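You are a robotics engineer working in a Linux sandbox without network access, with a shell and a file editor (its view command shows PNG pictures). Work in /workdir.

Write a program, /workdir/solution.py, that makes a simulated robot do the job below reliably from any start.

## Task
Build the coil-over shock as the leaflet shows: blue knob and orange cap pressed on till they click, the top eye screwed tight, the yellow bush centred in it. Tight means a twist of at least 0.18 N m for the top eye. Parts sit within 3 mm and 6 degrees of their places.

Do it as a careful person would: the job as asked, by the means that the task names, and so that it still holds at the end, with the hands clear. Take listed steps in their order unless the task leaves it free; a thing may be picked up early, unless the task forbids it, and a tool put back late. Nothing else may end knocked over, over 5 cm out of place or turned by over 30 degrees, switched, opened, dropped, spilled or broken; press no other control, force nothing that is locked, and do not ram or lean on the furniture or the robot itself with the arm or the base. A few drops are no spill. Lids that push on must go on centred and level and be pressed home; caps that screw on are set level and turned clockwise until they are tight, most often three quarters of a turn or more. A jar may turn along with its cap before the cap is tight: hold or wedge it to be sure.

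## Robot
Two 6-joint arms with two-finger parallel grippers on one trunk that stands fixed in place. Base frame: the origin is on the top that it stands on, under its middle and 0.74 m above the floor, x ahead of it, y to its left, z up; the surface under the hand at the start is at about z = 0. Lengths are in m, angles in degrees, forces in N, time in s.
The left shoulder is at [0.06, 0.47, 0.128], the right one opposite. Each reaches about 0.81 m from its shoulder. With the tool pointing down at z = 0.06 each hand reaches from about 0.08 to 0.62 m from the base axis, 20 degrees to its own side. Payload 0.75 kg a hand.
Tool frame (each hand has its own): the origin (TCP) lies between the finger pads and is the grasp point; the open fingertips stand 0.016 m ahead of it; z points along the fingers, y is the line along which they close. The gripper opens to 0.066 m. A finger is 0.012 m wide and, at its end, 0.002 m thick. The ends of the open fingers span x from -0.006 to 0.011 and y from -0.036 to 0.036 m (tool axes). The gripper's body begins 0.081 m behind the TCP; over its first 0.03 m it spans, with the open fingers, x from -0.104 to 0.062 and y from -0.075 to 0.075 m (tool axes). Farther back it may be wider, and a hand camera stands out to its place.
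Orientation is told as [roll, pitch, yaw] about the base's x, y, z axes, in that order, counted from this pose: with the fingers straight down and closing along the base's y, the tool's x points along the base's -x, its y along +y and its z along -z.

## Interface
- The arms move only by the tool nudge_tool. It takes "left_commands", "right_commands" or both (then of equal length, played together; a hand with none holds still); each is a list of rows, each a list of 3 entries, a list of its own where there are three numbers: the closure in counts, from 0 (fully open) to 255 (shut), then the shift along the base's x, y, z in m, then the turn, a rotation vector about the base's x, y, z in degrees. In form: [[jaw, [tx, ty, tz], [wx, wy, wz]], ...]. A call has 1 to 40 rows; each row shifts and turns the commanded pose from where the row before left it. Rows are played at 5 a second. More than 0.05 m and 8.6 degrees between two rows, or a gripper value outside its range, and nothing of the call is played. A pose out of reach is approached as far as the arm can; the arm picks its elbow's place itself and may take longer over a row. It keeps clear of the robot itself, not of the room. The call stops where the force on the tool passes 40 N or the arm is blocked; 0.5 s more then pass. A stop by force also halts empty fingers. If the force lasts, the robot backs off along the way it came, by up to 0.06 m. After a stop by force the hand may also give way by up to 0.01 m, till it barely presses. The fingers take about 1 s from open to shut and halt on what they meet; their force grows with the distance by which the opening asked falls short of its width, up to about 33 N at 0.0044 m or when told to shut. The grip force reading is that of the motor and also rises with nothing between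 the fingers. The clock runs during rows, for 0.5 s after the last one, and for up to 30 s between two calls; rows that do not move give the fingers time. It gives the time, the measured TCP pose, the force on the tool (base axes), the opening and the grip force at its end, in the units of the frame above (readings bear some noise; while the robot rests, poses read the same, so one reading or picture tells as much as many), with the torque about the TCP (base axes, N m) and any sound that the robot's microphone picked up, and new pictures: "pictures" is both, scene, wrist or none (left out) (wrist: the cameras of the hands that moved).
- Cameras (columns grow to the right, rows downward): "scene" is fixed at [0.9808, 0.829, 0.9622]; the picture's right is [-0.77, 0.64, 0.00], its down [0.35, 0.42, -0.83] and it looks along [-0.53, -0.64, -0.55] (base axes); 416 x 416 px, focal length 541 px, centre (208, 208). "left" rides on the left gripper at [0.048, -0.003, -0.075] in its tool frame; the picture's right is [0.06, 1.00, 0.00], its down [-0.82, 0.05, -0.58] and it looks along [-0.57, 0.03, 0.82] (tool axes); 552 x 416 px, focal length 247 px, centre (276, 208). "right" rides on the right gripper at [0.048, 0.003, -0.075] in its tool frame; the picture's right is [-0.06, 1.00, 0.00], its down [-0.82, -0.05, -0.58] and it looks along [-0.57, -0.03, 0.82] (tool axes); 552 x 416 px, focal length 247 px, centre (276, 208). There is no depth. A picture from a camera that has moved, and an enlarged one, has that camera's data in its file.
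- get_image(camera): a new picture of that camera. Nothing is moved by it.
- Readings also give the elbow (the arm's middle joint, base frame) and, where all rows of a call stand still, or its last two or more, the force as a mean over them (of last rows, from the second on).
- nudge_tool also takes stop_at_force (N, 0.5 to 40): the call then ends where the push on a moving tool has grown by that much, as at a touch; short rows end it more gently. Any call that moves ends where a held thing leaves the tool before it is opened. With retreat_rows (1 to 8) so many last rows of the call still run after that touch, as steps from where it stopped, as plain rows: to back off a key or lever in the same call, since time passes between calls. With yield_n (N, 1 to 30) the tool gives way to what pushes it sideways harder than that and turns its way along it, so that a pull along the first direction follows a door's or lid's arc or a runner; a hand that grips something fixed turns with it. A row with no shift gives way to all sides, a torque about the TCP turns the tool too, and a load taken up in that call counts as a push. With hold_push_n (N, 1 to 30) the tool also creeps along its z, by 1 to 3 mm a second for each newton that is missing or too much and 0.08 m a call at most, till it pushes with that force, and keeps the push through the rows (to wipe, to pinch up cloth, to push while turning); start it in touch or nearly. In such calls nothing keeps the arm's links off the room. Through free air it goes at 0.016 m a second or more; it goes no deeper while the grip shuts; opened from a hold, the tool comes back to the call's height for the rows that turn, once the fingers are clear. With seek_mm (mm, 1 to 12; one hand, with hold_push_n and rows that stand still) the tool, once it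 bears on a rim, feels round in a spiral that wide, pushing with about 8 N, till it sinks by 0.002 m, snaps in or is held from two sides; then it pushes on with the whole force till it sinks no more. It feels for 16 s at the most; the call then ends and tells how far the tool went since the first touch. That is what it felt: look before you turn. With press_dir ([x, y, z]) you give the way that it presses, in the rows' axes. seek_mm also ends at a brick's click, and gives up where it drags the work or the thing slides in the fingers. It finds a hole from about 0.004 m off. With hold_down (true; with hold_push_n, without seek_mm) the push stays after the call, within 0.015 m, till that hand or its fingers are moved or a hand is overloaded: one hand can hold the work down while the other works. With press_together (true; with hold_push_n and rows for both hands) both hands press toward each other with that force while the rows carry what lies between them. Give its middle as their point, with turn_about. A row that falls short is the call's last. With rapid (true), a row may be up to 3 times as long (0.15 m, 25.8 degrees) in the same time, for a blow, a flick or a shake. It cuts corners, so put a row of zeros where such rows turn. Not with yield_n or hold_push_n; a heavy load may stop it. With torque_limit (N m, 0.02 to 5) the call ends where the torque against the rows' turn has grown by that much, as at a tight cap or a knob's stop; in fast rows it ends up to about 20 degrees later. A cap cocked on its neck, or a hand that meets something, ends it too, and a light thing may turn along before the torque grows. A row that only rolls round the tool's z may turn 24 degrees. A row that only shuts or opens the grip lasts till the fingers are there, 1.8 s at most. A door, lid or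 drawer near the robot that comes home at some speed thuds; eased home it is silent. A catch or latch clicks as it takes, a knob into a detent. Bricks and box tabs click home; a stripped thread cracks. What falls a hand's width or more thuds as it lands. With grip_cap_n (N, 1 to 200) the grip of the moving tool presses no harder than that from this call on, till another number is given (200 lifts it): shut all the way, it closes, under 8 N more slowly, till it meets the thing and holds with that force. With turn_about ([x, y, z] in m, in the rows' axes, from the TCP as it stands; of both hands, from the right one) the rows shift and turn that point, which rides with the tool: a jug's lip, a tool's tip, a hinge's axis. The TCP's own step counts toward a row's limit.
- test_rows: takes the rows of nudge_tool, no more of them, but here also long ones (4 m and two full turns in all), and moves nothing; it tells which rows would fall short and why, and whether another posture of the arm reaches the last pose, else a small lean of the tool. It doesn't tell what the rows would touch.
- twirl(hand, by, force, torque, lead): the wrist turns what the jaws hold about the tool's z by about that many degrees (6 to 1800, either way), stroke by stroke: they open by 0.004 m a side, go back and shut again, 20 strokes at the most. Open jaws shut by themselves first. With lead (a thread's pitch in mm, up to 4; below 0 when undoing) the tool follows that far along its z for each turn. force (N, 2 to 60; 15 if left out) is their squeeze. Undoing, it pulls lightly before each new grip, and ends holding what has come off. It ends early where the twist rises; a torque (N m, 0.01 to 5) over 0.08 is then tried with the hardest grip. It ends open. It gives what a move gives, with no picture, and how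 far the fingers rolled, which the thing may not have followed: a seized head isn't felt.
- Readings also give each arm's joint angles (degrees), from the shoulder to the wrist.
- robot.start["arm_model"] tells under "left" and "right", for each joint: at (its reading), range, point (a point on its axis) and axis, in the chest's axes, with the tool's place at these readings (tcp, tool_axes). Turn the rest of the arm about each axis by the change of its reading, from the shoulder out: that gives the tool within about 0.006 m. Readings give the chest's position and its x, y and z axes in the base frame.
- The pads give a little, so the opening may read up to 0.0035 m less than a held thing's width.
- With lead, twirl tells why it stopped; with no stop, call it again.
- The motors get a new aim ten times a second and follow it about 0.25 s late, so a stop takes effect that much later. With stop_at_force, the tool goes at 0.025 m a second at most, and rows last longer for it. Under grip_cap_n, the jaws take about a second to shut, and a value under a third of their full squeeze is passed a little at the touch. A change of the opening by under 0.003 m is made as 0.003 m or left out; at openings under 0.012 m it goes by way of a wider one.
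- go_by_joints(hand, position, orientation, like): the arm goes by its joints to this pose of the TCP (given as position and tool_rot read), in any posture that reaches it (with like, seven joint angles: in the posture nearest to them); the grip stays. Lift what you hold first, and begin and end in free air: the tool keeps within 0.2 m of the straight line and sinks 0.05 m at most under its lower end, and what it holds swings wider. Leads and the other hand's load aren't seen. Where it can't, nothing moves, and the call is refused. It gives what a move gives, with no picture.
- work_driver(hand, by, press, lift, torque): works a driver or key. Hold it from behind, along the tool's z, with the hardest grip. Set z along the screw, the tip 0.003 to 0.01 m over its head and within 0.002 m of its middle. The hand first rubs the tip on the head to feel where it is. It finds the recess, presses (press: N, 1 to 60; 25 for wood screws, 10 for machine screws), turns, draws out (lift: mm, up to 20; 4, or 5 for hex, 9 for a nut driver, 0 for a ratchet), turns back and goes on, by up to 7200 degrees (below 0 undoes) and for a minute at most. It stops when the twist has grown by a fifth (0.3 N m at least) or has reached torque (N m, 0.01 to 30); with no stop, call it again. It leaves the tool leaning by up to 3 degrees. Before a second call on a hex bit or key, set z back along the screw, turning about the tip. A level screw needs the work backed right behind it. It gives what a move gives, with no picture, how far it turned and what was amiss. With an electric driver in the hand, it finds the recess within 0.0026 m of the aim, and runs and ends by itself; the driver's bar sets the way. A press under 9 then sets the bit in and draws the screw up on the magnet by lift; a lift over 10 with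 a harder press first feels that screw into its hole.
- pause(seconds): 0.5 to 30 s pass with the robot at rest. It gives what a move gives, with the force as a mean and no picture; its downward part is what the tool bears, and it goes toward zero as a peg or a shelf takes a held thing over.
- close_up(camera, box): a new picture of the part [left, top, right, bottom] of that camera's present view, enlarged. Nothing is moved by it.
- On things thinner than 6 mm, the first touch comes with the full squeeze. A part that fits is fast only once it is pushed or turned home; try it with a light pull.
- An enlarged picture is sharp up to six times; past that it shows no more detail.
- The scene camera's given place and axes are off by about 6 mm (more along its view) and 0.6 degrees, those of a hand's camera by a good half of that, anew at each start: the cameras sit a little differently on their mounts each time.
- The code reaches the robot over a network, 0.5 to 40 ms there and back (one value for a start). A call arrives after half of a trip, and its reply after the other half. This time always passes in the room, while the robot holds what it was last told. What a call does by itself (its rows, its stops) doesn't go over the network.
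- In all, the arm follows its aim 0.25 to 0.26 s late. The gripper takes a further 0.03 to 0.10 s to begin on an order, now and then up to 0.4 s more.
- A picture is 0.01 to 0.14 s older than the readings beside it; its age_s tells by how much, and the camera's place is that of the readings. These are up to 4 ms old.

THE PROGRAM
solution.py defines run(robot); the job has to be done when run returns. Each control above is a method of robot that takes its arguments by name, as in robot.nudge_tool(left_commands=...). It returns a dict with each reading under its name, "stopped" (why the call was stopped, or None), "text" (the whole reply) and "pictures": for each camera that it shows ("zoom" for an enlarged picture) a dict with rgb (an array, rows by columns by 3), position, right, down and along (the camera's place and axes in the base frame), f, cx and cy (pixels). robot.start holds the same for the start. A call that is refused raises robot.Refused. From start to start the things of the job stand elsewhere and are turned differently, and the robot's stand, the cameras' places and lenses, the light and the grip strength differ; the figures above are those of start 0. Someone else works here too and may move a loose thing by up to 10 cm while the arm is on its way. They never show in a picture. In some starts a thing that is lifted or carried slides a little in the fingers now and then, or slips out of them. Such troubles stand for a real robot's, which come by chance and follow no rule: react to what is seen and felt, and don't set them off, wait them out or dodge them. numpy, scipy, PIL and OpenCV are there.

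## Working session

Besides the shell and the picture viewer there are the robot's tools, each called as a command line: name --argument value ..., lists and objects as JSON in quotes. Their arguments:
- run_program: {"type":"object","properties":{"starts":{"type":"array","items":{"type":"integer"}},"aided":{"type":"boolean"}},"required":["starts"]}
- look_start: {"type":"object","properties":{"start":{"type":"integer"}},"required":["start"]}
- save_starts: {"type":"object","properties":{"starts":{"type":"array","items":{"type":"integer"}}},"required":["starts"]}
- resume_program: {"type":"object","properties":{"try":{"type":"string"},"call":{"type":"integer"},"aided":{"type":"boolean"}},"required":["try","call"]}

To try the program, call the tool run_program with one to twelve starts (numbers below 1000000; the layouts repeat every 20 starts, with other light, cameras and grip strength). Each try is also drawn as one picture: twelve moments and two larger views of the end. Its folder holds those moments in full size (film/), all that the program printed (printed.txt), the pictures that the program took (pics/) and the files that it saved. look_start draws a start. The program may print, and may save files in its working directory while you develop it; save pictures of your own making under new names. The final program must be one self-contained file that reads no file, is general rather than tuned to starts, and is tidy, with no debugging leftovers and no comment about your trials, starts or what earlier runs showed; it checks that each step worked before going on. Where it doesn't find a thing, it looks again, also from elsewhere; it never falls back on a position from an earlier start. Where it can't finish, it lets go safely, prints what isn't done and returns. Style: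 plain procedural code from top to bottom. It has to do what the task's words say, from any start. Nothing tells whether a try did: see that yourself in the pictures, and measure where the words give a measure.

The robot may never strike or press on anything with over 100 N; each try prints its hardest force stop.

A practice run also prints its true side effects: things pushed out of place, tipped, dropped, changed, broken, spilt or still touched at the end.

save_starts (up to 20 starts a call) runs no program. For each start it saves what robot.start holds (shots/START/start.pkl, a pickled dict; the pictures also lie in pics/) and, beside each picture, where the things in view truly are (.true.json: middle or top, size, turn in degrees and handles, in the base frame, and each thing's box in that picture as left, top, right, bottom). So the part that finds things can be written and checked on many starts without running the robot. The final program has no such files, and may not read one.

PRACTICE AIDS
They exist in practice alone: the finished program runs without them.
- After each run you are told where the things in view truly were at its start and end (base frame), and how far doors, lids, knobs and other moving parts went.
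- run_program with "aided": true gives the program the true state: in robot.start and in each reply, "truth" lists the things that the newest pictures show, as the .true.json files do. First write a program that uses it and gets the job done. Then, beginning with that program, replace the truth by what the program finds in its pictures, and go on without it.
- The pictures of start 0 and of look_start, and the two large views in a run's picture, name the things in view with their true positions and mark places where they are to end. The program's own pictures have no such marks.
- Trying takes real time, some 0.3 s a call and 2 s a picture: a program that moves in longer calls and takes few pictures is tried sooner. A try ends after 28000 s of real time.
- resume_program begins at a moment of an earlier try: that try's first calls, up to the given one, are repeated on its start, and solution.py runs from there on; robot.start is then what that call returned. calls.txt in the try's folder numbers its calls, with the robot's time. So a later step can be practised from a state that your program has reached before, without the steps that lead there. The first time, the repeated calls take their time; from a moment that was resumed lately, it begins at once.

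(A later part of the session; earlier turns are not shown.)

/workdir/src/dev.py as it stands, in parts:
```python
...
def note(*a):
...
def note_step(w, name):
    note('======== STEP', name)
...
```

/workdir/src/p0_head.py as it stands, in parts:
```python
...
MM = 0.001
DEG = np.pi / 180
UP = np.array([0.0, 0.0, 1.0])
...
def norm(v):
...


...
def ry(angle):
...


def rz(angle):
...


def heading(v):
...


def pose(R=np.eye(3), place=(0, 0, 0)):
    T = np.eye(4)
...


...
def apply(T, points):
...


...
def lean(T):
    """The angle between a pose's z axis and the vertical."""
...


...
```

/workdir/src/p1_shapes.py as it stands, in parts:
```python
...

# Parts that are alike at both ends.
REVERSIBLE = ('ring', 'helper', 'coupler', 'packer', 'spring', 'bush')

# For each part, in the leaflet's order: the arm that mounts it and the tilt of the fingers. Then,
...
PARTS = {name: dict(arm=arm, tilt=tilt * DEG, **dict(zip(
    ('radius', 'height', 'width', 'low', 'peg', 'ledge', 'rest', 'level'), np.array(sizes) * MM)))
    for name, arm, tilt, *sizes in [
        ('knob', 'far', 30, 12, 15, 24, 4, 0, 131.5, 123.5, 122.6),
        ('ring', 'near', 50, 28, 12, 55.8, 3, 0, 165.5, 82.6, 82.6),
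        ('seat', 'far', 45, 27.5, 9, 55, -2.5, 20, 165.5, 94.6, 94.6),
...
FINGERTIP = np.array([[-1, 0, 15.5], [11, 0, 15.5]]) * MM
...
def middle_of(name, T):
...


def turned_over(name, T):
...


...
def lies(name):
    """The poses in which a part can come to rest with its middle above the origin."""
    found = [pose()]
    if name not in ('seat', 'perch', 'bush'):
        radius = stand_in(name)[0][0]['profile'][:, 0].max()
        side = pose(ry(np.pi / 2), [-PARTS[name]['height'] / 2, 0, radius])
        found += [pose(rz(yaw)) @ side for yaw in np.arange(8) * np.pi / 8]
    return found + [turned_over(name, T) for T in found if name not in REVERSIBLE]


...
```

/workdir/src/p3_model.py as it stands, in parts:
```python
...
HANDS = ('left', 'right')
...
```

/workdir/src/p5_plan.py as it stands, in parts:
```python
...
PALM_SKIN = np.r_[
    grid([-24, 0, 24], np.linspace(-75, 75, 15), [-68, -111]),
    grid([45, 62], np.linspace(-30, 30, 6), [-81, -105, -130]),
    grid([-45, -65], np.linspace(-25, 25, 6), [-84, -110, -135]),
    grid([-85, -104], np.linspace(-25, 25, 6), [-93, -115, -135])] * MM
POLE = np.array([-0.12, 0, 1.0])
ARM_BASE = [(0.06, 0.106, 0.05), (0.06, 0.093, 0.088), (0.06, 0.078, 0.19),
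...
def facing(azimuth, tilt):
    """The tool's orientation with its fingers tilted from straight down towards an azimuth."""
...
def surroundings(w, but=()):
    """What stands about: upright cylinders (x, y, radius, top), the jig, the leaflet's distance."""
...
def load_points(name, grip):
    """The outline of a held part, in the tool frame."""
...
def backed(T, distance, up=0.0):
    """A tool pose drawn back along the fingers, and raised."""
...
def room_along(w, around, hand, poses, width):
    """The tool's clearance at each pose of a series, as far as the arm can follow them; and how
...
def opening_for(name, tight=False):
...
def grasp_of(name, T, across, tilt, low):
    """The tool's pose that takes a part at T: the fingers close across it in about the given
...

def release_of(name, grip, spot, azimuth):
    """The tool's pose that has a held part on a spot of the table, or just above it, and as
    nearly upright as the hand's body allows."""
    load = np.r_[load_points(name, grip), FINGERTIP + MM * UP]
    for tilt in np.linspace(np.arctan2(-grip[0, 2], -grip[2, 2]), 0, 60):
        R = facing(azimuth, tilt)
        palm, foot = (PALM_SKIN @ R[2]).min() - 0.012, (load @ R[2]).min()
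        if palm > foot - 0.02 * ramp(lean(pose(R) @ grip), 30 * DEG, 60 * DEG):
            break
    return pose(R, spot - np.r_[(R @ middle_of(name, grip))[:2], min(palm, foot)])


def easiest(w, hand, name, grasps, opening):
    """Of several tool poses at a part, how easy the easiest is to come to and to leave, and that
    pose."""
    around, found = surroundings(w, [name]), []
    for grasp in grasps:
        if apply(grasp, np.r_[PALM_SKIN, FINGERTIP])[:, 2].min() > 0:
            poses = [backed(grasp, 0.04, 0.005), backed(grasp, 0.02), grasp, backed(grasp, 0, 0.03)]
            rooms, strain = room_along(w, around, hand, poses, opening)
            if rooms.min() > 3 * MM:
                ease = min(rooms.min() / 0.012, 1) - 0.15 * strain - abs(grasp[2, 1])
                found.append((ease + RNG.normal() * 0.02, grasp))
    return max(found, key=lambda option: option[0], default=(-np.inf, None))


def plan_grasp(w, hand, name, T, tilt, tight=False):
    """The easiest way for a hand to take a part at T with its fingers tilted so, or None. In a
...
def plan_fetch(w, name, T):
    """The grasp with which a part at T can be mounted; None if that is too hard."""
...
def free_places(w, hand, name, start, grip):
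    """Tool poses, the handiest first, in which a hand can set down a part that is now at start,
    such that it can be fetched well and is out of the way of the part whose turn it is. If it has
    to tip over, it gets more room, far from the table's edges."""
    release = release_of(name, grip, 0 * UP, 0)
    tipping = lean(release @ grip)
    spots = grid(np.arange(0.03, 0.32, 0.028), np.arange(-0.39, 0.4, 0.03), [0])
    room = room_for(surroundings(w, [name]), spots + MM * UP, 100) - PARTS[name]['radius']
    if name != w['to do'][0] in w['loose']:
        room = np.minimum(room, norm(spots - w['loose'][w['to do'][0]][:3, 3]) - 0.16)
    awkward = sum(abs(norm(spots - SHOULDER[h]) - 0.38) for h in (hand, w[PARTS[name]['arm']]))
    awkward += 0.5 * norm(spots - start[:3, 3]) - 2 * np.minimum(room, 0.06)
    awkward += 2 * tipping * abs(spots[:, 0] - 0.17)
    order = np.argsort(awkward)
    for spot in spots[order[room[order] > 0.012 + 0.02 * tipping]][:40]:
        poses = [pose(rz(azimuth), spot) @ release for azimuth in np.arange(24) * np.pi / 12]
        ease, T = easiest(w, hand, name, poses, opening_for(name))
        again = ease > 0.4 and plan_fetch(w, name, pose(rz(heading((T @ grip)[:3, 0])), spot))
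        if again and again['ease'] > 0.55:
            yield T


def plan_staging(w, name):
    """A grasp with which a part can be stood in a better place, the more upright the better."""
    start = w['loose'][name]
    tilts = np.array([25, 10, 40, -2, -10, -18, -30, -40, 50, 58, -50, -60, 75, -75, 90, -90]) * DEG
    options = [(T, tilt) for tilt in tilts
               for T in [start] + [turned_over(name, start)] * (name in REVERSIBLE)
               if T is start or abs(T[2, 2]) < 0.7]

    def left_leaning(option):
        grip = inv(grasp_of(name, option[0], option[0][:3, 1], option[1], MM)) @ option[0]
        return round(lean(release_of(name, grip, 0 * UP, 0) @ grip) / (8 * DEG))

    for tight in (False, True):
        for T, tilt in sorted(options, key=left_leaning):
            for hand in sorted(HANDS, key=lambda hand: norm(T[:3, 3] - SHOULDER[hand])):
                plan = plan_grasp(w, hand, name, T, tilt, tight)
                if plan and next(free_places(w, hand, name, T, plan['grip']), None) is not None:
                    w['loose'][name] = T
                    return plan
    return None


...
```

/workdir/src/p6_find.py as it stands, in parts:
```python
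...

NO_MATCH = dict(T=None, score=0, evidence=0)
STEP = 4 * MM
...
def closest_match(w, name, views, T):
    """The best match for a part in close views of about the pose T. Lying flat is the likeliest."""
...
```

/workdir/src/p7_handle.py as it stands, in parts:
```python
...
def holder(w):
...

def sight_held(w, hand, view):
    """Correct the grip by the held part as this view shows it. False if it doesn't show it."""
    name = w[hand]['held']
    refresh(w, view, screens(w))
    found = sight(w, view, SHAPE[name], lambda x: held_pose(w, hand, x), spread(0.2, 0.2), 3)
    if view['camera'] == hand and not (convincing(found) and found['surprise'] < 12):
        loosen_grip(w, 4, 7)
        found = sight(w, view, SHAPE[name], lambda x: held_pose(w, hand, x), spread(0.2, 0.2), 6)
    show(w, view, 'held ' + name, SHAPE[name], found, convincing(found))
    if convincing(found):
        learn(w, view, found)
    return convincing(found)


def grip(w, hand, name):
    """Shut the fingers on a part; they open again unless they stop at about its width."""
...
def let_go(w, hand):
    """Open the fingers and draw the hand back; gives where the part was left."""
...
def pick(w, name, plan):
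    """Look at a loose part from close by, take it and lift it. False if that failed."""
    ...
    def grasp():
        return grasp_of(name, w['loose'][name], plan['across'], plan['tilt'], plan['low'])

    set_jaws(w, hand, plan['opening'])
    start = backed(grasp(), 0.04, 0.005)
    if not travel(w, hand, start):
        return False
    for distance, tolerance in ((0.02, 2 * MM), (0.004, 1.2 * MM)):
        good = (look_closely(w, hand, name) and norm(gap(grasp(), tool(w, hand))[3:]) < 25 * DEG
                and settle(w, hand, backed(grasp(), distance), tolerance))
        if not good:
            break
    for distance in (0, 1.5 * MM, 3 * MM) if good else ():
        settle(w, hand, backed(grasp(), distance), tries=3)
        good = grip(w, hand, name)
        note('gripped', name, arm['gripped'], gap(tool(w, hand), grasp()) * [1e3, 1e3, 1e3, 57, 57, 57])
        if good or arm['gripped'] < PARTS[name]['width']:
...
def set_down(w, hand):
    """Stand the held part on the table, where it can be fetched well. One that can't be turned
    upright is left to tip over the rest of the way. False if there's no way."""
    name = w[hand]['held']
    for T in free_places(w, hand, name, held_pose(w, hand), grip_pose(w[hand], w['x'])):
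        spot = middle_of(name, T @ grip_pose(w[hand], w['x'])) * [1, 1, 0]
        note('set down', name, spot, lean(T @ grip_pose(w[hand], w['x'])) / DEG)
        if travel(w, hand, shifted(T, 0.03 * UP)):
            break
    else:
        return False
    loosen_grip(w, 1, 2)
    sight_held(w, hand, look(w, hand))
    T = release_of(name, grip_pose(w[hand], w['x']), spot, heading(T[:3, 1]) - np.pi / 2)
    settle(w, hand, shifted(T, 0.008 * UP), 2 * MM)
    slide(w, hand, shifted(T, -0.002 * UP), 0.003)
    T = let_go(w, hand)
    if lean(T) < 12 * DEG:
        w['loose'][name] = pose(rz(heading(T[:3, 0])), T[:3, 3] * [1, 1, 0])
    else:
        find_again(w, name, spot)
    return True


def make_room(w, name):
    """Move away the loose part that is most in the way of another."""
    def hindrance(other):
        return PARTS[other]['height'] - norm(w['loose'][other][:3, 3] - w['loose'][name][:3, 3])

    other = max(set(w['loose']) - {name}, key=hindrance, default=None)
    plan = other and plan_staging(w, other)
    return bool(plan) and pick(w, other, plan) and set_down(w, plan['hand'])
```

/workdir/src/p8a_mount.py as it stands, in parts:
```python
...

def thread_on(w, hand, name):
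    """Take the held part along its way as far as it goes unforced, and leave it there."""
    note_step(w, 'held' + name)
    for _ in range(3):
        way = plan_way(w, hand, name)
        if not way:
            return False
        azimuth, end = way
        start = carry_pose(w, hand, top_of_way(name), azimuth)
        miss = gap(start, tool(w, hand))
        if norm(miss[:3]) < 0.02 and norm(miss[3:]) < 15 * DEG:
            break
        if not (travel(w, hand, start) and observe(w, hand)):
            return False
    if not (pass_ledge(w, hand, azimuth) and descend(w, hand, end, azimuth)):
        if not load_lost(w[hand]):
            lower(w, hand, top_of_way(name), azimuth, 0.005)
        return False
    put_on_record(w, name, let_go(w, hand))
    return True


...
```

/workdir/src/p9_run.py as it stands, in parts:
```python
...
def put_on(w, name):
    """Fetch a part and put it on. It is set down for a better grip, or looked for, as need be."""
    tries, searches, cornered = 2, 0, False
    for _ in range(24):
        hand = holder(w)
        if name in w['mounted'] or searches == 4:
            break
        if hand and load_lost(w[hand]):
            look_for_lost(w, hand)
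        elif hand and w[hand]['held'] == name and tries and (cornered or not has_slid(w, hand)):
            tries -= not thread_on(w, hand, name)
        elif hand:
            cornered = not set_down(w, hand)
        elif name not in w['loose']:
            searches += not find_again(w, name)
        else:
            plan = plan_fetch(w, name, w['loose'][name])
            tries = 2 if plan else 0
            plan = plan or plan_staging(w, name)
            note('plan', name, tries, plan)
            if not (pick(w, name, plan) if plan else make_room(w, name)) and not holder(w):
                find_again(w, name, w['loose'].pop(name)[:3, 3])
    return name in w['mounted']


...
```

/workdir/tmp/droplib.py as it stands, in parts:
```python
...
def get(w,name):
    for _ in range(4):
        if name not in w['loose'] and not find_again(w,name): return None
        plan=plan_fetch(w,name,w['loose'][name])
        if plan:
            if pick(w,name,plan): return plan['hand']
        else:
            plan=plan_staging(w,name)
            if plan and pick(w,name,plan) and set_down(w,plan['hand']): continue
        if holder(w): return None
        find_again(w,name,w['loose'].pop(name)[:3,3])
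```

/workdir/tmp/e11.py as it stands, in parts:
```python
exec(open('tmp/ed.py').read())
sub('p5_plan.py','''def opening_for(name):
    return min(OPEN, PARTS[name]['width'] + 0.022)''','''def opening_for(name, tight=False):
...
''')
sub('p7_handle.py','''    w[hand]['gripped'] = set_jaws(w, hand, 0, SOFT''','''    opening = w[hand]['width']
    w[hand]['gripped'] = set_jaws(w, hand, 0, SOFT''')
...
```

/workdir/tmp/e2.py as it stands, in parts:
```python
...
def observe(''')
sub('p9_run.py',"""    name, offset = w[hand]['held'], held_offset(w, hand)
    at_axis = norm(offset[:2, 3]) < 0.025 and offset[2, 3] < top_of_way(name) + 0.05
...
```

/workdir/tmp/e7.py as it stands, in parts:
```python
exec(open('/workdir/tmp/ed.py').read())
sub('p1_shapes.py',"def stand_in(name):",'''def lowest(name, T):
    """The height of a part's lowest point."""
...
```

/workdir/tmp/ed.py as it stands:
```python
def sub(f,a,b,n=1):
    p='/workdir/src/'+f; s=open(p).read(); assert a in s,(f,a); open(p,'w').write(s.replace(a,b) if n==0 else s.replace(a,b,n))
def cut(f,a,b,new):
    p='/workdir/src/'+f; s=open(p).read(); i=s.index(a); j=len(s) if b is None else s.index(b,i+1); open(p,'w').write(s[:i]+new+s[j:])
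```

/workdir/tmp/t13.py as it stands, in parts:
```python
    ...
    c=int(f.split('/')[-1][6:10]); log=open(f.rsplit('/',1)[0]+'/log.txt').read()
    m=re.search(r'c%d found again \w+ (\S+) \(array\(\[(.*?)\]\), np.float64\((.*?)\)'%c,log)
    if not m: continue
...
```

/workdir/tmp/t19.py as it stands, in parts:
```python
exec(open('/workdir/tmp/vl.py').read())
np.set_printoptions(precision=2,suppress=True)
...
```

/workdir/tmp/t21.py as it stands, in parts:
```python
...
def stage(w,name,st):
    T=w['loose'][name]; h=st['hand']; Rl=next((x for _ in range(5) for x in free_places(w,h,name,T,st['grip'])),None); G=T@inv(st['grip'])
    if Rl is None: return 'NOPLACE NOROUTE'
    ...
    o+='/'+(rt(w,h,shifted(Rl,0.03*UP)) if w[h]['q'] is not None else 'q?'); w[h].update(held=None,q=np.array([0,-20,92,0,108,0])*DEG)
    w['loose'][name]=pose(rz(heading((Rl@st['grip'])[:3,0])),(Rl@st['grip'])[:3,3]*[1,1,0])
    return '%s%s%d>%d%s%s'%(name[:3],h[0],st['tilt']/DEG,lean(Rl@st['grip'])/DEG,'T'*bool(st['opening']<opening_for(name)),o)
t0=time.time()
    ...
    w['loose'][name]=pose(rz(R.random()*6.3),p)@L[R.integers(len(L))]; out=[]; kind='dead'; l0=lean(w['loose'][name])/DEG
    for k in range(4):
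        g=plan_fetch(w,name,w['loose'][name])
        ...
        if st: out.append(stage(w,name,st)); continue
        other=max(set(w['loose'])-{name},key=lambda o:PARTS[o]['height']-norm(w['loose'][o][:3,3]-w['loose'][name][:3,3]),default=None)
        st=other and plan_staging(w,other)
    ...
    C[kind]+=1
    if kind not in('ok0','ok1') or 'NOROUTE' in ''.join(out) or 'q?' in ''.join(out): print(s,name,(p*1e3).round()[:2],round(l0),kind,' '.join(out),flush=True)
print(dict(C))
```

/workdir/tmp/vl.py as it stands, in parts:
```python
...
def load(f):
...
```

```bash
cd /workdir && cat > tmp/e12.py <<'E'
exec(open('tmp/ed.py').read())
cut('p7_handle.py','def make_room',None,'''def make_room(w, name):
    """Move away the loose part that is most in the way of another. False if there is none."""
    apart = {other: norm(T[:3, 3] - w['loose'][name][:3, 3]) for other, T in w['loose'].items()}
    for other in sorted(apart, key=lambda other: apart[other] - PARTS[other]['height']):
        plan = other != name and apart[other] < IN_THE_WAY and plan_staging(w, other)
        if plan:
            return pick(w, other, plan) and set_down(w, plan['hand'])
    return False
''')
sub('p5_plan.py',"w['to do'][0]][:3, 3]) - 0.16)","w['to do'][0]][:3, 3]) - IN_THE_WAY)")
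sub('p5_plan.py',"POLE = np","IN_THE_WAY = 0.18\nPOLE = np")
sub('p9_run.py',"""            if not (pick(w, name, plan) if plan else make_room(w, name)) and not holder(w):
""","""            if not (pick(w, name, plan) if plan else make_room(w, name)) and not holder(w):
                searches += not plan
""")
sub('p9_run.py',"searches == 4","searches >= 4")
E
python3 tmp/e12.py; python3 build.py; echo /workdir/exp.py > mode.txt
```

```text
2327 lines; long: 
```

run_program --starts '[8,11,14,19]' --aided true

```text
start 8: the program ran to its end; ended at 1895 s after 1519 calls; force stops 0; side effects: none; picture: runs/041_start8/film.png
truly, at the start (base frame, m): preload ring middle [0.031, 0.326, 0.006], turned -87.0 degrees; thrust seat middle [0.281, -0.161, 0.027], turned -81.0 degrees; helper spring middle [0.041, 0.11, 0.014], turned -114.0 degrees; spring coupler middle [-0.002, -0.273, 0.009], turned -101.0 degrees; travel packer middle [0.206, -0.173, 0.025], turned -81.0 degrees; bump cone middle [0.034, 0.246, 0.015], turned -88.0 degrees; main spring middle [0.361, 0.277, 0.051], turned -68.0 degrees; top perch middle [0.187, 0.21, 0.007], turned -77.0 degrees; eye bush middle [0.233, -0.27, 0.032], turned -81.0 degrees; body cap middle [-0.002, -0.179, 0.006], turned -115.0 degrees; top eye middle [0.312, -0.257, 0.046], turned -81.0 degrees; adjuster knob middle [0.128, 0.137, 0.008], turned -123.0 degrees; leaflet middle [0.481, -0.004, 0.133], turned -86.0 degrees; spring board middle [0.259, -0.215, 0.014], turned -81.0 degrees
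truly, at the end (base frame, m):

start 11: the program ran to its end; ended at 2533 s after 2038 calls; force stops 0; side effects: co ring on the floor; co cap on the floor; co helper was dropped, not set down; co eye was dropped, not set down; co main was dropped, not set down; picture: runs/041_start11/film.png
truly, at the start (base frame, m): preload ring middle [0.029, 0.271, 0.006], turned -119.0 degrees; thrust seat middle [0.264, -0.255, 0.027], turned -72.0 degrees; helper spring middle [0.18, 0.141, 0.014], turned -81.0 degrees; spring coupler middle [0.022, -0.32, 0.009], turned -85.0 degrees; travel packer middle [0.192, -0.279, 0.025], turned -72.0 degrees; bump cone middle [0.041, 0.192, 0.015], turned -121.0 degrees; main spring middle [0.287, 0.143, 0.051], turned -81.0 degrees; top perch middle [0.272, 0.239, 0.007], turned -69.0 degrees; eye bush middle [0.234, -0.37, 0.032], turned -72.0 degrees; body cap middle [0.018, -0.171, 0.006], turned -107.0 degrees; top eye middle [0.31, -0.345, 0.046], turned -72.0 degrees; adjuster knob middle [0.146, 0.199, 0.008], turned -84.0 degrees; spring board middle [0.251, -0.312, 0.014], turned -72.0 degrees; leaflet middle [0.485, -0.046, 0.133], turned -90.0 degrees
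truly, at the end (base frame, m): thrust seat middle [0.287, -0.147, 0.005], turned -52.0 degrees; helper spring middle [0.146, 0.117, 0.014], turned 139.0 degrees; spring coupler middle [0.284, -0.058, 0.009], turned 52.0 degrees; travel packer middle [0.285, 0.002, 0.003], turned 20.0 degrees; bump cone middle [0.227, 0.153, 0.015], turned -39.0 degrees; main spring middle [0.031, 0.12, 0.051], turned 146.0 degrees; top perch middle [0.286, 0.212, 0.007], turned -13.0 degrees; eye bush middle [0.233, -0.371, 0.032], turned -72.0 degrees; top eye middle [0.361, -0.252, 0.011], turned -62.0 degrees; adjuster knob middle [0.059, -0.118, 0.008], turned 161.0 degrees; spring board middle [0.251, -0.313, 0.014], turned -72.0 degrees; leaflet middle [0.485, -0.046, 0.133], turned -90.0 degrees

start 14: the program ran to its end; ended at 2490 s after 1983 calls; force stops 0; side effects: co bump on the floor; picture: runs/041_start14/film.png
truly, at the start (base frame, m): preload ring middle [0.319, -0.246, 0.006], turned 81.0 degrees; thrust seat middle [0.018, 0.132, 0.027], turned 97.0 degrees; helper spring middle [0.17, -0.237, 0.014], turned 95.0 degrees; spring coupler middle [0.24, 0.246, 0.009], turned 111.0 degrees; bump cone middle [0.181, -0.41, 0.015], turned 109.0 degrees; main spring middle [0.023, -0.204, 0.051], turned 66.0 degrees; top perch middle [0.14, -0.328, 0.007], turned 57.0 degrees; eye bush middle [0.07, 0.239, 0.032], turned 97.0 degrees; body cap middle [0.28, 0.097, 0.006], turned 66.0 degrees; top eye middle [-0.01, 0.229, 0.046], turned 97.0 degrees; adjuster knob middle [0.229, -0.203, 0.008], turned 113.0 degrees
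truly, at the end (base frame, m): preload ring middle [0.313, -0.211, 0.006], turned 89.0 degrees; thrust seat middle [0.309, 0.365, 0.005], turned 3.0 degrees; helper spring middle [0.231, -0.149, 0.014], turned -74.0 degrees; spring coupler middle [0.283, -0.029, 0.009], turned -47.0 degrees; travel packer middle [0.253, 0.362, 0.003], turned -120.0 degrees; bump cone middle [0.847, -1.499, -0.724], turned 136.0 degrees; main spring middle [0.032, -0.119, 0.051], turned 38.0 degrees; top perch middle [0.145, -0.209, 0.007], turned -38.0 degrees; eye bush middle [0.07, 0.24, 0.032], turned 97.0 degrees; body cap middle [0.235, 0.423, 0.006], turned 34.0 degrees; top eye middle [0.012, 0.059, 0.011], turned -85.0 degrees; adjuster knob middle [0.2, 0.152, 0.008], turned 154.0 degrees; leaflet middle [-0.203, -0.105, 0.133], turned 93.0 degrees; spring board middle [0.041, 0.186, 0.014], turned 97.0 degrees

start 19: the program ran to its end; ended at 1813 s after 1365 calls; force stops 0; side effects: co helper was dropped, not set down; co main was dropped, not set down; co eye was dropped, not set down; picture: runs/041_start19/film.png
truly, at the start (base frame, m): preload ring middle [0.14, 0.188, 0.006], turned -127.0 degrees; thrust seat middle [0.268, -0.251, 0.027], turned -89.0 degrees; helper spring middle [0.275, 0.007, 0.014], turned -101.0 degrees; spring coupler middle [0.032, -0.316, 0.009], turned -99.0 degrees; travel packer middle [0.192, -0.252, 0.025], turned -89.0 degrees; bump cone middle [0.063, 0.308, 0.015], turned -76.0 degrees; main spring middle [0.296, 0.098, 0.051], turned -120.0 degrees; top perch middle [0.23, 0.24, 0.007], turned -100.0 degrees; eye bush middle [0.205, -0.352, 0.032], turned -89.0 degrees; body cap middle [0.05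, -0.188, 0.006], turned -55.0 degrees; top eye middle [0.285, -0.35, 0.046], turned -89.0 degrees; adjuster knob middle [0.144, 0.069, 0.008], turned -97.0 degrees; spring board middle [0.239, -0.301, 0.014], turned -89.0 degrees; leaflet middle [0.489, -0.021, 0.133], turned -98.0 degrees
truly, at the end (base frame, m):
```

```bash
cd /workdir; for r in 8 11 14 19; do echo "== s$r"; grep -E 'CHECK|FAILED|RECOV|DROPPED|FORCED|set down|stopped in' runs/041_start$r/log.txt | sed 's/np.float64//g; s/array//g; s/  */ /g; s/\[ /[/g; s/\([0-9]\.[0-9][0-9]\)[0-9]*/\1/g; s/REPLY nudge_tool//; s/; the commanded.*//; s/[()]//g' | awk '{ if ($0 ~ /set down/) { if ($NF > 8) printf "sd%d ", $NF; } else if ($0 ~ /DROPPED|FORCED/) printf "\n%s %s %s: ", $2,$3,$4; else if ($0 ~ /CHECK/) { $1="";$2="";$3=""; printf "{%s} ", $0 } else if ($0 ~ /RECOV/) printf "OK "; else { $1=""; printf "%s ", $0 } }' | tr -d '.,' | sed 's/  */ /g' | cut -c1-330; echo; done
```

```text
== s8
{ knob [313 138 8] 0 TRUE [311 136 8] 0} 
c98 FORCED FLIP: sd73 { knob [105 -92 12] 89 TRUE [100 -94 12] 90} { knob [105 -92 12] 89 TRUE [100 -94 12] 90} { knob [105 -92 12] 89 TRUE [100 -94 12] 90} { knob [105 -93 12] 89 TRUE [100 -94 12] 90} { knob [105 -93 12] 89 TRUE [100 -94 12] 90} c274 FAILED knob [100 -94 12] 90 { ring [33 326 6] 0 TRUE [31 326 6] 0} 
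c346 DROPPED ring: { ring [300 130 6] 0 TRUE [297 129 6] 0} OK 
c418 FORCED FLIP: sd62 { seat [298 19 5] 180 TRUE [295 18 5] 180} sd66 { seat [297 56 5] 0 TRUE [295 54 5] 0} OK 
c550 DROPPED helper: { helper [8 135 14] 0 TRUE [4 134 14] 0} OK 
c616 DROPPED coupler: { coupler [46 -61 9] 0 TRUE None} OK 
c696 FORCED FLIP: sd72 { cap [131 -284 6] 180 TRUE None} sd71 { cap [156 -331 6] 180 TRUE None} sd72 { cap [155 -326 6] 180 TRUE None} sd71 { cap [162 -334 6] 180 TRUE None} sd72 { cap [139 -308 17] 90 TRUE None} { cap [139 -308 17] 90 TRUE None} sd30 { cap [139 -299 6] 0 TRUE None} OK 
c1020 DROPPED packer: { packer [384 -106 2] 0 TRUE None} OK 
c1085 DROPPED cone: { cone [234 99 15] 92 TRUE None} sd29 { cone [129 153 15] 0 TRUE None} OK 
c1185 DROPPED spring: { spring [273 335 27] 90 TRUE None} OK 
c1268 FORCED FLIP: sd68 { perch [147 261 7] 180 TRUE None} sd64 { perch [137 256 7] 0 TRUE None} OK 
c1395 DROPPED eye: { eye [335 -108 24] 0 TRUE None} OK 

== s11

c46 DROPPED knob: { knob [188 91 12] 89 TRUE [189 93 12] 90} sd30 { knob [81 127 8] 0 TRUE [83 128 8] 0} OK 
c155 DROPPED ring: { ring False TRUE None} { ring False TRUE None} { ring False TRUE None} { ring False TRUE None} { ring False TRUE None} c405 FAILED ring None 
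c421 DROPPED seat: { seat [233 -201 12] 16 TRUE [236 -199 12] 15} OK 
c487 DROPPED helper: { helper [197 111 25] 90 TRUE [199 111 26] 90} OK 
c572 DROPPED coupler: { coupler [55 49 9] 0 TRUE [57 49 9] 0} OK { cap [63 -197 6] 0 TRUE [66 -196 6] 0} 
c701 FORCED FLIP: sd87 { cap False TRUE None} { cap False TRUE None} { cap False TRUE None} { cap False TRUE None} { cap False TRUE None} c971 FAILED cap None 
c986 DROPPED packer: { packer [256 -112 2] 0 TRUE [259 -111 3] 0} OK 
c1066 DROPPED cone: { cone [112 165 15] 180 TRUE [115 166 15] 180} sd69 { cone [201 209 15] 180 TRUE [204 211 15] 180} sd66 { cone [200 205 15] 180 TRUE None} sd69 { cone [219 223 14] 107 TRUE [222 226 14] 109} OK 
c1293 DROPPED spring: { spring [240 433 27] 90 TRUE [242 437 28] 90} { spring [240 434 27] 90 TRUE [242 437 28] 90} OK 
c1399 FORCED FLIP: sd66 { perch [196 217 7] 180 TRUE [200 223 7] 180} sd64 { perch [184 238 7] 0 TRUE [189 244 7] 0} OK 
c1526 DROPPED eye: { eye [358 -254 11] 91 TRUE [361 -252 11] 92} c1629 stopped in row 7 right hand: the held thing left the tool { seat [286 -145 5] 0 TRUE [288 -144 5] 0} c1931 FAILED eye [361 -252 11] 92 

== s14

c49 FORCED FLIP: sd74 { knob [195 148 12] 91 TRUE [195 151 12] 90} OK 
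c152 DROPPED ring: { ring [322 -176 6] 0 TRUE [324 -176 6] 0} OK 
c216 DROPPED seat: { seat [65 72 14] 176 TRUE [67 72 13] 176} sd66 { seat [248 372 5] 0 TRUE [250 375 5] 0} OK 
c350 DROPPED helper: { helper [170 -208 14] 0 TRUE [171 -207 14] 0} OK 
c423 DROPPED coupler: { coupler [234 17 9] 0 TRUE [236 18 9] 0} OK 
c493 FORCED FLIP: sd71 { cap [226 372 6] 180 TRUE None} sd71 { cap [232 418 6] 180 TRUE [233 420 6] 180} sd72 { cap [230 423 6] 180 TRUE None} sd71 { cap [233 421 6] 180 TRUE None} sd71 { cap [233 420 6] 180 TRUE [234 422 6] 180} sd72 { cap [238 422 6] 180 TRUE None} sd72 { cap [233 418 6] 180 TRUE None} sd72 { cap [228 426 6] 1
c964 DROPPED packer: { packer [117 81 9] 24 TRUE [116 84 9] 156} OK 
c1043 DROPPED cone: { cone False TRUE [847 -1499 -724] 90} { cone False TRUE [847 -1499 -724] 90} { cone False TRUE [847 -1499 -724] 90} { cone False TRUE [847 -1499 -724] 90} { cone False TRUE [847 -1499 -724] 90} c1234 FAILED cone [847 -1499 -724] 90 
c1247 DROPPED spring: { spring [18 -188 51] 0 TRUE [19 -188 51] 0} OK 
c1313 FORCED FLIP: sd67 { perch [196 -249 7] 180 TRUE [197 -251 7] 180} sd67 { perch [133 -230 7] 0 TRUE [136 -231 7] 0} OK 
c1444 DROPPED eye: { eye [11 55 12] 94 TRUE [12 59 11] 92} c1886 FAILED eye [12 59 11] 92 

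== s19

c73 DROPPED knob: { knob [121 59 8] 0 TRUE [124 63 8] 180} OK 
c163 DROPPED ring: { ring [91 109 6] 0 TRUE [97 111 6] 0} OK 
c229 FORCED FLIP: { seat [283 -149 5] 0 TRUE [285 -149 5] 0} OK 
c319 DROPPED helper: { helper [284 61 14] 0 TRUE [289 61 14] 0} OK 
c387 DROPPED coupler: { coupler [50 -273 9] 0 TRUE [53 -271 9] 0} OK 
c455 FORCED FLIP: sd71 sd71 { cap [8 163 6] 180 TRUE [14 166 6] 180} sd71 { cap [202 194 6] 180 TRUE None} sd71 { cap [198 191 6] 180 TRUE [202 192 6] 180} sd71 { cap [199 190 6] 180 TRUE None} sd71 { cap [203 195 6] 180 TRUE None} sd71 { cap [203 191 6] 180 TRUE [208 191 6] 180} sd71 { cap [199 192 6] 180 TRUE [203 191 6] 180} 
c931 DROPPED packer: { packer [201 -231 14] 0 TRUE [203 -230 13] 0} OK 
c997 DROPPED cone: { cone [217 55 15] 0 TRUE [219 54 15] 0} OK 
c1084 DROPPED spring: { spring [272 133 27] 90 TRUE [277 134 27] 90} OK 
c1175 DROPPED perch: { perch [229 223 7] 0 TRUE None} OK 
c1236 DROPPED eye: { eye [222 -182 15] 82 TRUE None} OK 
```

```bash
cd /workdir && for r in 11 14; do sed -n '/DROPPED eye/,$p' runs/041_start$r/log.txt | grep -E 'plan|gripped|set down|NO WAY' | sed 's/np.float64//g; s/array//g; s/  */ /g; s/\([0-9]\.[0-9][0-9]\)[0-9]*/\1/g' | cut -c1-140 | head -7; done; sed -n '/FORCED FLIP knob/,/FAILED/p' runs/041_start8/log.txt | grep -E 'plan|gripped|set down|NO WAY' | sed 's/np.float64//g; s/array//g; s/  */ /g; s/\([0-9]\.[0-9][0-9]\)[0-9]*/\1/g' | cut -c1-140 | head -7
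cat > tmp/t20.py <<'E'
exec(open('/workdir/tmp/vl.py').read())
solution.note=lambda *a:None
np.set_printoptions(precision=2,suppress=True,linewidth=200)
for r,p in ((11,(358,-254,11)),(14,(11,55,12))):
    f=sorted(glob.glob('runs/041_start%d/views_*close_eye.pkl'%r))[0]
    w,views,name,tr=load(f); m=NO_MATCH
    for yaw in range(8):
        m2=closest_match(w,'eye',views,pose(rz(yaw*np.pi/4),np.array(p)*MM)@pose(ry(1.5))@pose(place=[0,0,-.0235]))
        if m2['evidence']>m['evidence']: m=m2
    T=m['T']; print(f,m['score'],T[:3].tolist() and T[:3,2],T[:3,1],w['x'][44:47],w['board'][:2,3])
    w['loose']['eye']=T; pickle.dump(w,open('tmp/eye%d.pkl'%r,'wb'))
    around=surroundings(w,['eye'])
    for hand in HANDS:
      for tilt in (58,75,90,105,120):
        row=[]
        for spin in np.arange(4)*np.pi/2:
          for sg in (1,-1):
            g=grasp_of('eye',T,T[:3,:3]@rz(spin)[:,1],sg*tilt*DEG,26*MM)
            if apply(g, np.r_[PALM_SKIN, FINGERTIP])[:, 2].min()<0: continue
            rooms,strain=room_along(w,around,hand,[backed(g, 0.04, 0.005), backed(g, 0.02), g, backed(g, 0, 0.03)],opening_for('eye',True))
            if rooms.max()>-1: row.append(' %+d %s/%.1f'%(sg,(rooms*1e3).round(),strain))
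        if row: print(hand,tilt,''.join(row).replace('-1000.','X'))
E
python3 tmp/t20.py 2>&1 | cut -c1-220
```

```text
2074.2 c1545 plan eye 0 None
2092.0 c1556 gripped seat 0.05 [ 1.34 1.16 1.52 0.34 -0.35 -0.09]
2094.0 c1558 set down seat [ 0.28 -0.15 0. ] 0.24
2103.1 c1564 plan eye 0 None
2111.6 c1572 gripped seat 0.05 [ 0.7 1.75 0.7 0.05 -0.33 0.42]
2113.5 c1574 set down seat [ 0.28 -0.15 0. ] 0.03
2121.8 c1580 plan eye 0 None
1894.1 c1450 travel right [ 0.1 -0.07 0.19] NO WAY
1898.5 c1454 travel right [ 0.18 -0.09 0.19] NO WAY
2001.4 c1508 travel left [0.06 0.11 0.2 ] NO WAY
2011.4 c1519 plan eye 0 None
2030.5 c1529 gripped spring 0.05 [ 0.25 -0.16 -0.92 0.15 0.06 0.06]
2032.5 c1531 set down spring [ 0.03 -0.12 0. ] 0.15
2041.1 c1538 plan eye 0 None
 140.9 c98 plan knob 0 {'hand': 'right', 'across': ([ 0.38, -0.92, 0. ]), 'tilt': (-0.69), 'low': (0.00), 'opening': (0.04), 'ease': (0.79),
 154.9 c111 gripped knob 0.02 [-0.14 0.72 -0.24 -0.16 0. 0.37]
 156.8 c113 set down knob [ 0.06 -0.12 0. ] 73.78
 197.5 c146 plan knob 0 None
 215.9 c160 gripped cap 0.03 [ 0.52 0.06 0.15 0.04 0.05 -0.2 ]
 217.9 c162 set down cap [ 0.31 -0.39 0. ] 0.48
 229.2 c170 plan knob 0 None
runs/041_start11/views_1545_close_eye.pkl 1.2776688842155233 [ 0.89  0.46 -0.02] [-0.02 -0.   -1.  ] [ 0.17 -0.01 -1.57] [ 0.25 -0.31]
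right 58  +1 [ -99. -102. -103.  -87.]/0.1
right 75  +1 [-55. -63. -69. -53.]/0.1
right 90  +1 [-11. -23. -33. -18.]/0.1
right 105  +1 [24.  7. -6.  9.]/0.1
right 120  +1 [31. 12. -4. 12.]/0.6 -1 [31. 12. -4. 12.]/1.6
Traceback (most recent call last):
  File "/workdir/tmp/t20.py", line 10, in <module>
    T=m['T']; print(f,m['score'],T[:3].tolist() and T[:3,2],T[:3,1],w['x'][44:47],w['board'][:2,3])
                                 ~^^^^
TypeError: 'NoneType' object is not subscriptable
```

```bash
cd /workdir && cat > tmp/e13.py <<'E'
exec(open('tmp/ed.py').read())
cut('p5_plan.py','def release_of','def easiest','''def release_of(name, grip, spot, azimuth):
    """The tool's pose that has a held part on a spot of the table, as nearly upright as the hand's
    body allows. A part that wouldn't tip onto its foot from there is laid on its side."""
    part = PARTS[name]
    load = np.r_[load_points(name, grip), FINGERTIP + MM * UP]
    balance = np.arctan2(part['radius'], 0.55 * part['height']) - 12 * DEG
    for tilt in np.linspace(np.arctan2(-grip[0, 2], -grip[2, 2]), 0, 120):
        R = facing(azimuth, tilt)
        foot, slant = (load @ R[2]).min(), lean(pose(R) @ grip)
        settles = name in DISCS or not balance < slant < 89 * DEG
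        if settles and (PALM_SKIN @ R[2]).min() > foot + 0.01:
            break
    return pose(R, spot - np.r_[(R @ middle_of(name, grip))[:2], foot])


''')
sub('p1_shapes.py',"""# Parts that are alike at both ends.
REVERSIBLE = ('ring', 'helper', 'coupler', 'packer', 'spring', 'bush')
""","""# Parts that are alike at both ends, and those that can't stand on their edge.
REVERSIBLE = ('ring', 'helper', 'coupler', 'packer', 'spring', 'bush')
DISCS = ('seat', 'perch')
""")
sub('p1_shapes.py',"if name not in ('seat', 'perch', 'bush'):","if name not in (*DISCS, 'bush'):")
sub('p5_plan.py','''        again = ease > 0.4 and plan_fetch(w, name, pose(rz(heading((T @ grip)[:3, 0])), spot))
        if again and again['ease'] > 0.55:
            yield T
''','''        if ease < 0.4:
            continue
        if tipping > 85 * DEG and name not in DISCS:
            plans = (plan_grasp(w, other, name, T @ grip, tilt * DEG)
                     for other in HANDS for tilt in (58, -60))
        else:
            plans = [plan_fetch(w, name, pose(rz(heading((T @ grip)[:3, 0])), spot))]
        if any(plan and plan['ease'] > 0.55 for plan in plans):
            yield T
''')
sub('p5_plan.py',"""    tilts = np.array([25, 10, 40, -2, -10, -18, -30, -40, 50, 58, -50, -60, 75, -75, 90, -90]) * DEG
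    options = [(T, tilt) for tilt in tilts
""","""    tilts = (25, 10, 40, -2, -10, -18, -30, -40, 50, 58, -50, -60, 75, -75, 90, -90, 110, -110)
    options = [(T, tilt * DEG) for tilt in tilts
""")
sub('p7_handle.py','''    """Stand the held part on the table, where it can be fetched well. One that can't be turned
    upright is left to tip over the rest of the way. False if there's no way."""''','''    """Put the held part on the table, where it can be fetched well. False if there's no way."""''')
E
python3 tmp/e13.py; python3 build.py
python3 - <<'E'
s=open('/workdir/tmp/t21.py').read()
s=s.replace("    w['loose'][name]=pose(rz(heading((Rl@st['grip'])[:3,0])),(Rl@st['grip'])[:3,3]*[1,1,0])\n","    E_=Rl@st['grip']; w['loose'][name]=pose(rz(heading(E_[:3,0])),E_[:3,3]*[1,1,0]) if lean(E_)<(80 if name in DISCS else 85)*DEG else E_ if lean(E_)<100*DEG and name not in DISCS else turned_over(name,pose(place=E_[:3,3]*[1,1,0]))\n")
s=s.replace("max(set(w['loose'])-{name},","max([o for o in w['loose'] if o!=name and norm(w['loose'][o][:3,3]-w['loose'][name][:3,3])<IN_THE_WAY],")
s=s.replace("if kind not in('ok0','ok1')","if l0>170 or kind not in('ok0','ok1','ok2')").replace("for k in range(4)","for k in range(5)")
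open('/workdir/tmp/t21.py','w').write(s)
E
(OMP_NUM_THREADS=1 python3 tmp/t21.py 2 400 lying > tmp/o1 2>&1 & OMP_NUM_THREADS=1 python3 tmp/t21.py 1 400 lying > tmp/o2 2>&1; wait); cat tmp/o1; echo; cat tmp/o2
```

```text
2336 lines; long: 
16 seat [246.  25.] 180 ok1 seal-40>74/<L15> 
13 cap [-55. -96.] 90 ok1 capr-29>0(NOROUTE)/ 
9 seat [271.  57.] 180 ok1 seal-40>74/ 
15 perch [162.  83.] 180 ok1 perl-40>74/ 
13 seat [ 196. -102.] 180 ok1 sear-40>74/ <2s>
19 perch [206. 126.] 180 ok1 perl-40>74/<L15> 
8 seat [215. 119.] 180 ok1 seal-40>74/<L25> 
8 seat [  74. -106.] 180 ok1 sear-40>74/ 
17 coupler [-25. -80.] 90 ok1 cour-50>4/(NOROUTE) 
12 perch [110. 151.] 180 ok1 perl-40>74/ 
0 perch [ 216. -232.] 180 ok1 perr-40>74/ 
13 seat [228.  20.] 180 ok1 sear-40>74/<L15> 
12 cone [75.  1.] 90 dead perl25>0/ stuck on None
11 eye [ 72. -52.] 90 dead stuck on None
4 seat [273. -60.] 180 ok1 sear-40>74/<L25><2s> 
15 cap [ 30. -65.] 90 dead stuck on None
8 perch [244. 345.] 180 ok1 perl-40>74/ 
6 seat [130.  98.] 180 ok1 seal-40>74/ 
0 cap [262.  96.] 180 ok2 capl-29>89/<L15> capl-40>0/ 
8 seat [367.  15.] 180 ok1 seal-40>74/ 
0 seat [ 244. -173.] 180 ok1 sear-40>74/ 
19 perch [ 82. 118.] 180 ok1 perl-40>74/ 
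5 seat [295.  -8.] 180 ok2 seal40>90/<L15> seal-40>74<2s>/ 
14 perch [ 154. -308.] 180 ok1 perr-40>74/ 
{'ok1': 155, 'ok0': 31, 'ok2': 14, 'dead': 3}

5 perch [238. 146.] 180 ok1 perl-40>74/<L15> 
3 cap [70. 25.] 90 dead stuck on None
18 seat [274.  -8.] 180 ok1 sear-40>74/<L15><n10> 
18 seat [ 46. -76.] 180 ok1 sear-40>74/ 
16 eye [47. 70.] 90 dead stuck on None
13 perch [121. 264.] 180 ok1 perl-40>74/ 
2 seat [238.  60.] 180 dead hell25>0/ stuck on None
3 seat [171. 172.] 180 ok1 seal-40>74/<n7> <3s>
15 perch [ 69. 139.] 180 ok1 perl-40>74/ 
2 seat [ 56. 137.] 180 ok3 hell25>0/<L15> sprl25>0/ seal-40>74/ 
0 seat [242.  -9.] 180 ok1 sear-40>74/<L180><2s> 
2 seat [232.  97.] 180 dead sprl25>0/ seal-18>95/<n7> seal40>90/ hell40>0/<L15> seal-40>74/<n9>
8 helper [ 71. -42.] 0 ok1 helr-2>0/(NOROUTE) 
12 perch [ 98. 107.] 180 ok1 perl-40>74/ 
10 eye [ 25. 333.] 90 dead busl25>0/ stuck on None
18 perch [221. 201.] 180 ok1 perl-40>74/ 
10 perch [ 171. -192.] 180 ok1 perr-40>74/ 
3 knob [104. 164.] 90 ok1 knol90>28/<L25><3s><n8> (NOROUTE)
6 seat [236.  43.] 180 ok1 seal-40>74/ 
6 seat [  27. -119.] 180 ok1 sear-40>74/<L180><2s><n8> 
1 perch [ 64. 202.] 180 ok1 perl-40>74/<L15> 
{'ok1': 128, 'ok2': 10, 'dead': 5, 'ok0': 25, 'ok3': 1}
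```

```bash
cd /workdir && cat > exp.py <<'E'
exec(open('/workdir/tmp/droplib.py').read())
G=put_on.__globals__; KEY={'spring':'main spring','eye':'top eye','ring':'preload ring','bush':'eye bush'}
def truth_of(name):
    tr=[t for t in w['robot'].get_image(camera='scene').get('truth',[]) if KEY.get(name,name) in t.get('name','') and 'board' not in t['name']]
    return (np.array(tr[0]['centre'])*1e3, tr[0]['tilt']) if tr else None
count={}
def fake(w,hand,name):
    count[name]=count.get(name,0)+1
    if count[name]==1:
        set_down(w,hand); w['loose'][name]=turned_over(name,w['loose'][name]); note('FORCED FLIP',name)
        G['look_closely']=lambda *a:True; plan=plan_staging(w,name); ok=plan and pick(w,name,plan); G['look_closely']=_lc
        return True
    note('RECOVERED',name); set_down(w,hand); w['mounted'][name]=w['loose'][name]; return True
_lc=G['look_closely']
_fa=G['find_again']
def fa(w,name,spot=None):
    r=_fa(w,name,spot); T=w['loose'].get(name)
    note('CHECK',name,r and ((middle_of(name,T)*1e3).round(),round(lean(T)/DEG)),'TRUE',truth_of(name)); return r
G['find_again']=fa
def stage(name,T):
    w['loose'][name]=T; plan=plan_staging(w,name)
    if not plan: return note('no plan')
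    G['look_closely']=lambda *a:True; sh=G['sight_held']; G['sight_held']=lambda *a:True
    ok=pick(w,name,plan) and set_down(w,plan['hand'])
    G['look_closely']=_lc; G['sight_held']=sh
def fake(w,hand,name):
    note('RECOVERED',name); set_down(w,hand); w['mounted'][name]=w['loose'][name]; return True
G['thread_on']=fake
for name in ('knob','seat','cap','cone','perch'):
    w['to do']=[name]; note_step(w,name)
    put_on(w,name); w['mounted'].pop(name,None)
    if name not in w['loose']: continue
    for k in range(3):
        T=w['loose'].get(name)
        if T is None or T[2,2]<-0.9: break
        note('FORCED FLIP',name); stage(name,turned_over(name,T))
    if not put_on(w,name):
        note('FAILED',name,truth_of(name))
        if holder(w): set_down(w,holder(w)) or let_go(w,holder(w))
    w['mounted'].pop(name,None)
E
cat > tmp/drops.sh <<'E'
#!/bin/bash
for d in runs/$1_start*; do echo "== $d"; grep -E 'CHECK|FAILED|RECOV|DROPPED|FORCED|set down|stopped in|no plan' $d/log.txt | sed 's/np.float64//g; s/array//g; s/  */ /g; s/\[ /[/g; s/\([0-9]\.[0-9][0-9]\)[0-9]*/\1/g; s/REPLY nudge_tool//; s/; the commanded.*//; s/[()]//g' | awk '{ if ($0 ~ /set down/) { if ($NF > 8) printf "sd%d ", $NF; } else if ($0 ~ /DROPPED|FORCED/) printf "\n%s %s %s: ", $2,$3,$4; else if ($0 ~ /CHECK/) { $1="";$2="";$3=""; printf "{%s} ", $0 } else if ($0 ~ /RECOV/) printf "OK "; else { $1=""; printf "%s ", $0 } }' | tr -d '.,' | sed 's/  */ /g; s/ TRUE None//g' | cut -c1-${2:-300}; echo; done
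E
chmod +x tmp/drops.sh; cat mode.txt
```

```text
/workdir/exp.py
```

run_program --starts '[8,14]' --aided true

```text
start 8: the program crashed; ended at 560 s after 464 calls; force stops 1, the hardest at 41 N; side effects: co seat is still touched; picture: runs/042_start8/film.png
truly, at the start (base frame, m): preload ring middle [0.031, 0.326, 0.006], turned -87.0 degrees; thrust seat middle [0.281, -0.161, 0.027], turned -81.0 degrees; helper spring middle [0.041, 0.11, 0.014], turned -114.0 degrees; spring coupler middle [-0.002, -0.273, 0.009], turned -101.0 degrees; travel packer middle [0.206, -0.173, 0.025], turned -81.0 degrees; bump cone middle [0.034, 0.246, 0.015], turned -88.0 degrees; main spring middle [0.361, 0.277, 0.051], turned -68.0 degrees; top perch middle [0.187, 0.21, 0.007], turned -77.0 degrees; eye bush middle [0.233, -0.27, 0.032], turned -81.0 degrees; body cap middle [-0.002, -0.179, 0.006], turned -115.0 degrees; top eye middle [0.312, -0.257, 0.046], turned -81.0 degrees; adjuster knob middle [0.128, 0.137, 0.008], turned -123.0 degrees; leaflet middle [0.481, -0.004, 0.133], turned -86.0 degrees; spring board middle [0.259, -0.215, 0.014], turned -81.0 degrees
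truly, at the end (base frame, m): preload ring middle [0.031, 0.326, 0.006], turned -87.0 degrees; thrust seat middle [0.157, -0.346, 0.035], turned 171.0 degrees; helper spring middle [0.041, 0.11, 0.014], turned -114.0 degrees; spring coupler middle [-0.002, -0.273, 0.009], turned -101.0 degrees; travel packer middle [0.206, -0.173, 0.025], turned -81.0 degrees; bump cone middle [0.034, 0.246, 0.015], turned -88.0 degrees; main spring middle [0.361, 0.277, 0.051], turned -68.0 degrees; top perch middle [0.187, 0.21, 0.007], turned -77.0 degrees; eye bush middle [0.233, -0.27, 0.032], turned -81.0 degrees; body cap middle [-0.002, -0.179, 0.006], turned -115.0 degrees; top eye middle [0.312, -0.257, 0.046], turned -81.0 degrees; adjuster knob middle [0.054, -0.122, 0.008], turned -27.0 degrees; spring board middle [0.259, -0.215, 0.014], turned -81.0 degrees
Traceback (most recent call last):
  File "solution.py", line 2334, in run
    return exec(open(open('/workdir/mode.txt').read().strip()).read(), dict(globals(), w=w))
  File "<string>", line 37, in <module>
  File "solution.py", line 2219, in put_on
    tries -= not thread_on(w, hand, name)
                 ~~~~~~~~~^^^^^^^^^^^^^^^
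  File "<string>", line 27, in fake
KeyError: 'seat'

start 14: the program ran to its end; ended at 1064 s after 877 calls; force stops 0; side effects: none; picture: runs/042_start14/film.png
truly, at the start (base frame, m): preload ring middle [0.319, -0.246, 0.006], turned 81.0 degrees; thrust seat middle [0.018, 0.132, 0.027], turned 97.0 degrees; helper spring middle [0.17, -0.237, 0.014], turned 95.0 degrees; spring coupler middle [0.24, 0.246, 0.009], turned 111.0 degrees; bump cone middle [0.181, -0.41, 0.015], turned 109.0 degrees; main spring middle [0.023, -0.204, 0.051], turned 66.0 degrees; top perch middle [0.14, -0.328, 0.007], turned 57.0 degrees; eye bush middle [0.07, 0.239, 0.032], turned 97.0 degrees; body cap middle [0.28, 0.097, 0.006], turned 66.0 degrees; top eye middle [-0.01, 0.229, 0.046], turned 97.0 degrees; adjuster knob middle [0.229, -0.203, 0.008], turned 113.0 degrees
truly, at the end (base frame, m): preload ring middle [0.319, -0.246, 0.006], turned 81.0 degrees; thrust seat middle [0.311, 0.211, 0.005], turned 8.0 degrees; helper spring middle [0.17, -0.237, 0.014], turned 95.0 degrees; spring coupler middle [0.24, 0.246, 0.009], turned 111.0 degrees; travel packer middle [0.093, 0.142, 0.025], turned 97.0 degrees; bump cone middle [0.256, -0.18, 0.015], turned -63.0 degrees; main spring middle [0.023, -0.204, 0.051], turned 66.0 degrees; top perch middle [0.315, -0.36, 0.007], turned -57.0 degrees; eye bush middle [0.07, 0.24, 0.032], turned 97.0 degrees; body cap middle [0.254, 0.152, 0.006], turned 84.0 degrees; top eye middle [-0.01, 0.23, 0.046], turned 97.0 degrees
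```

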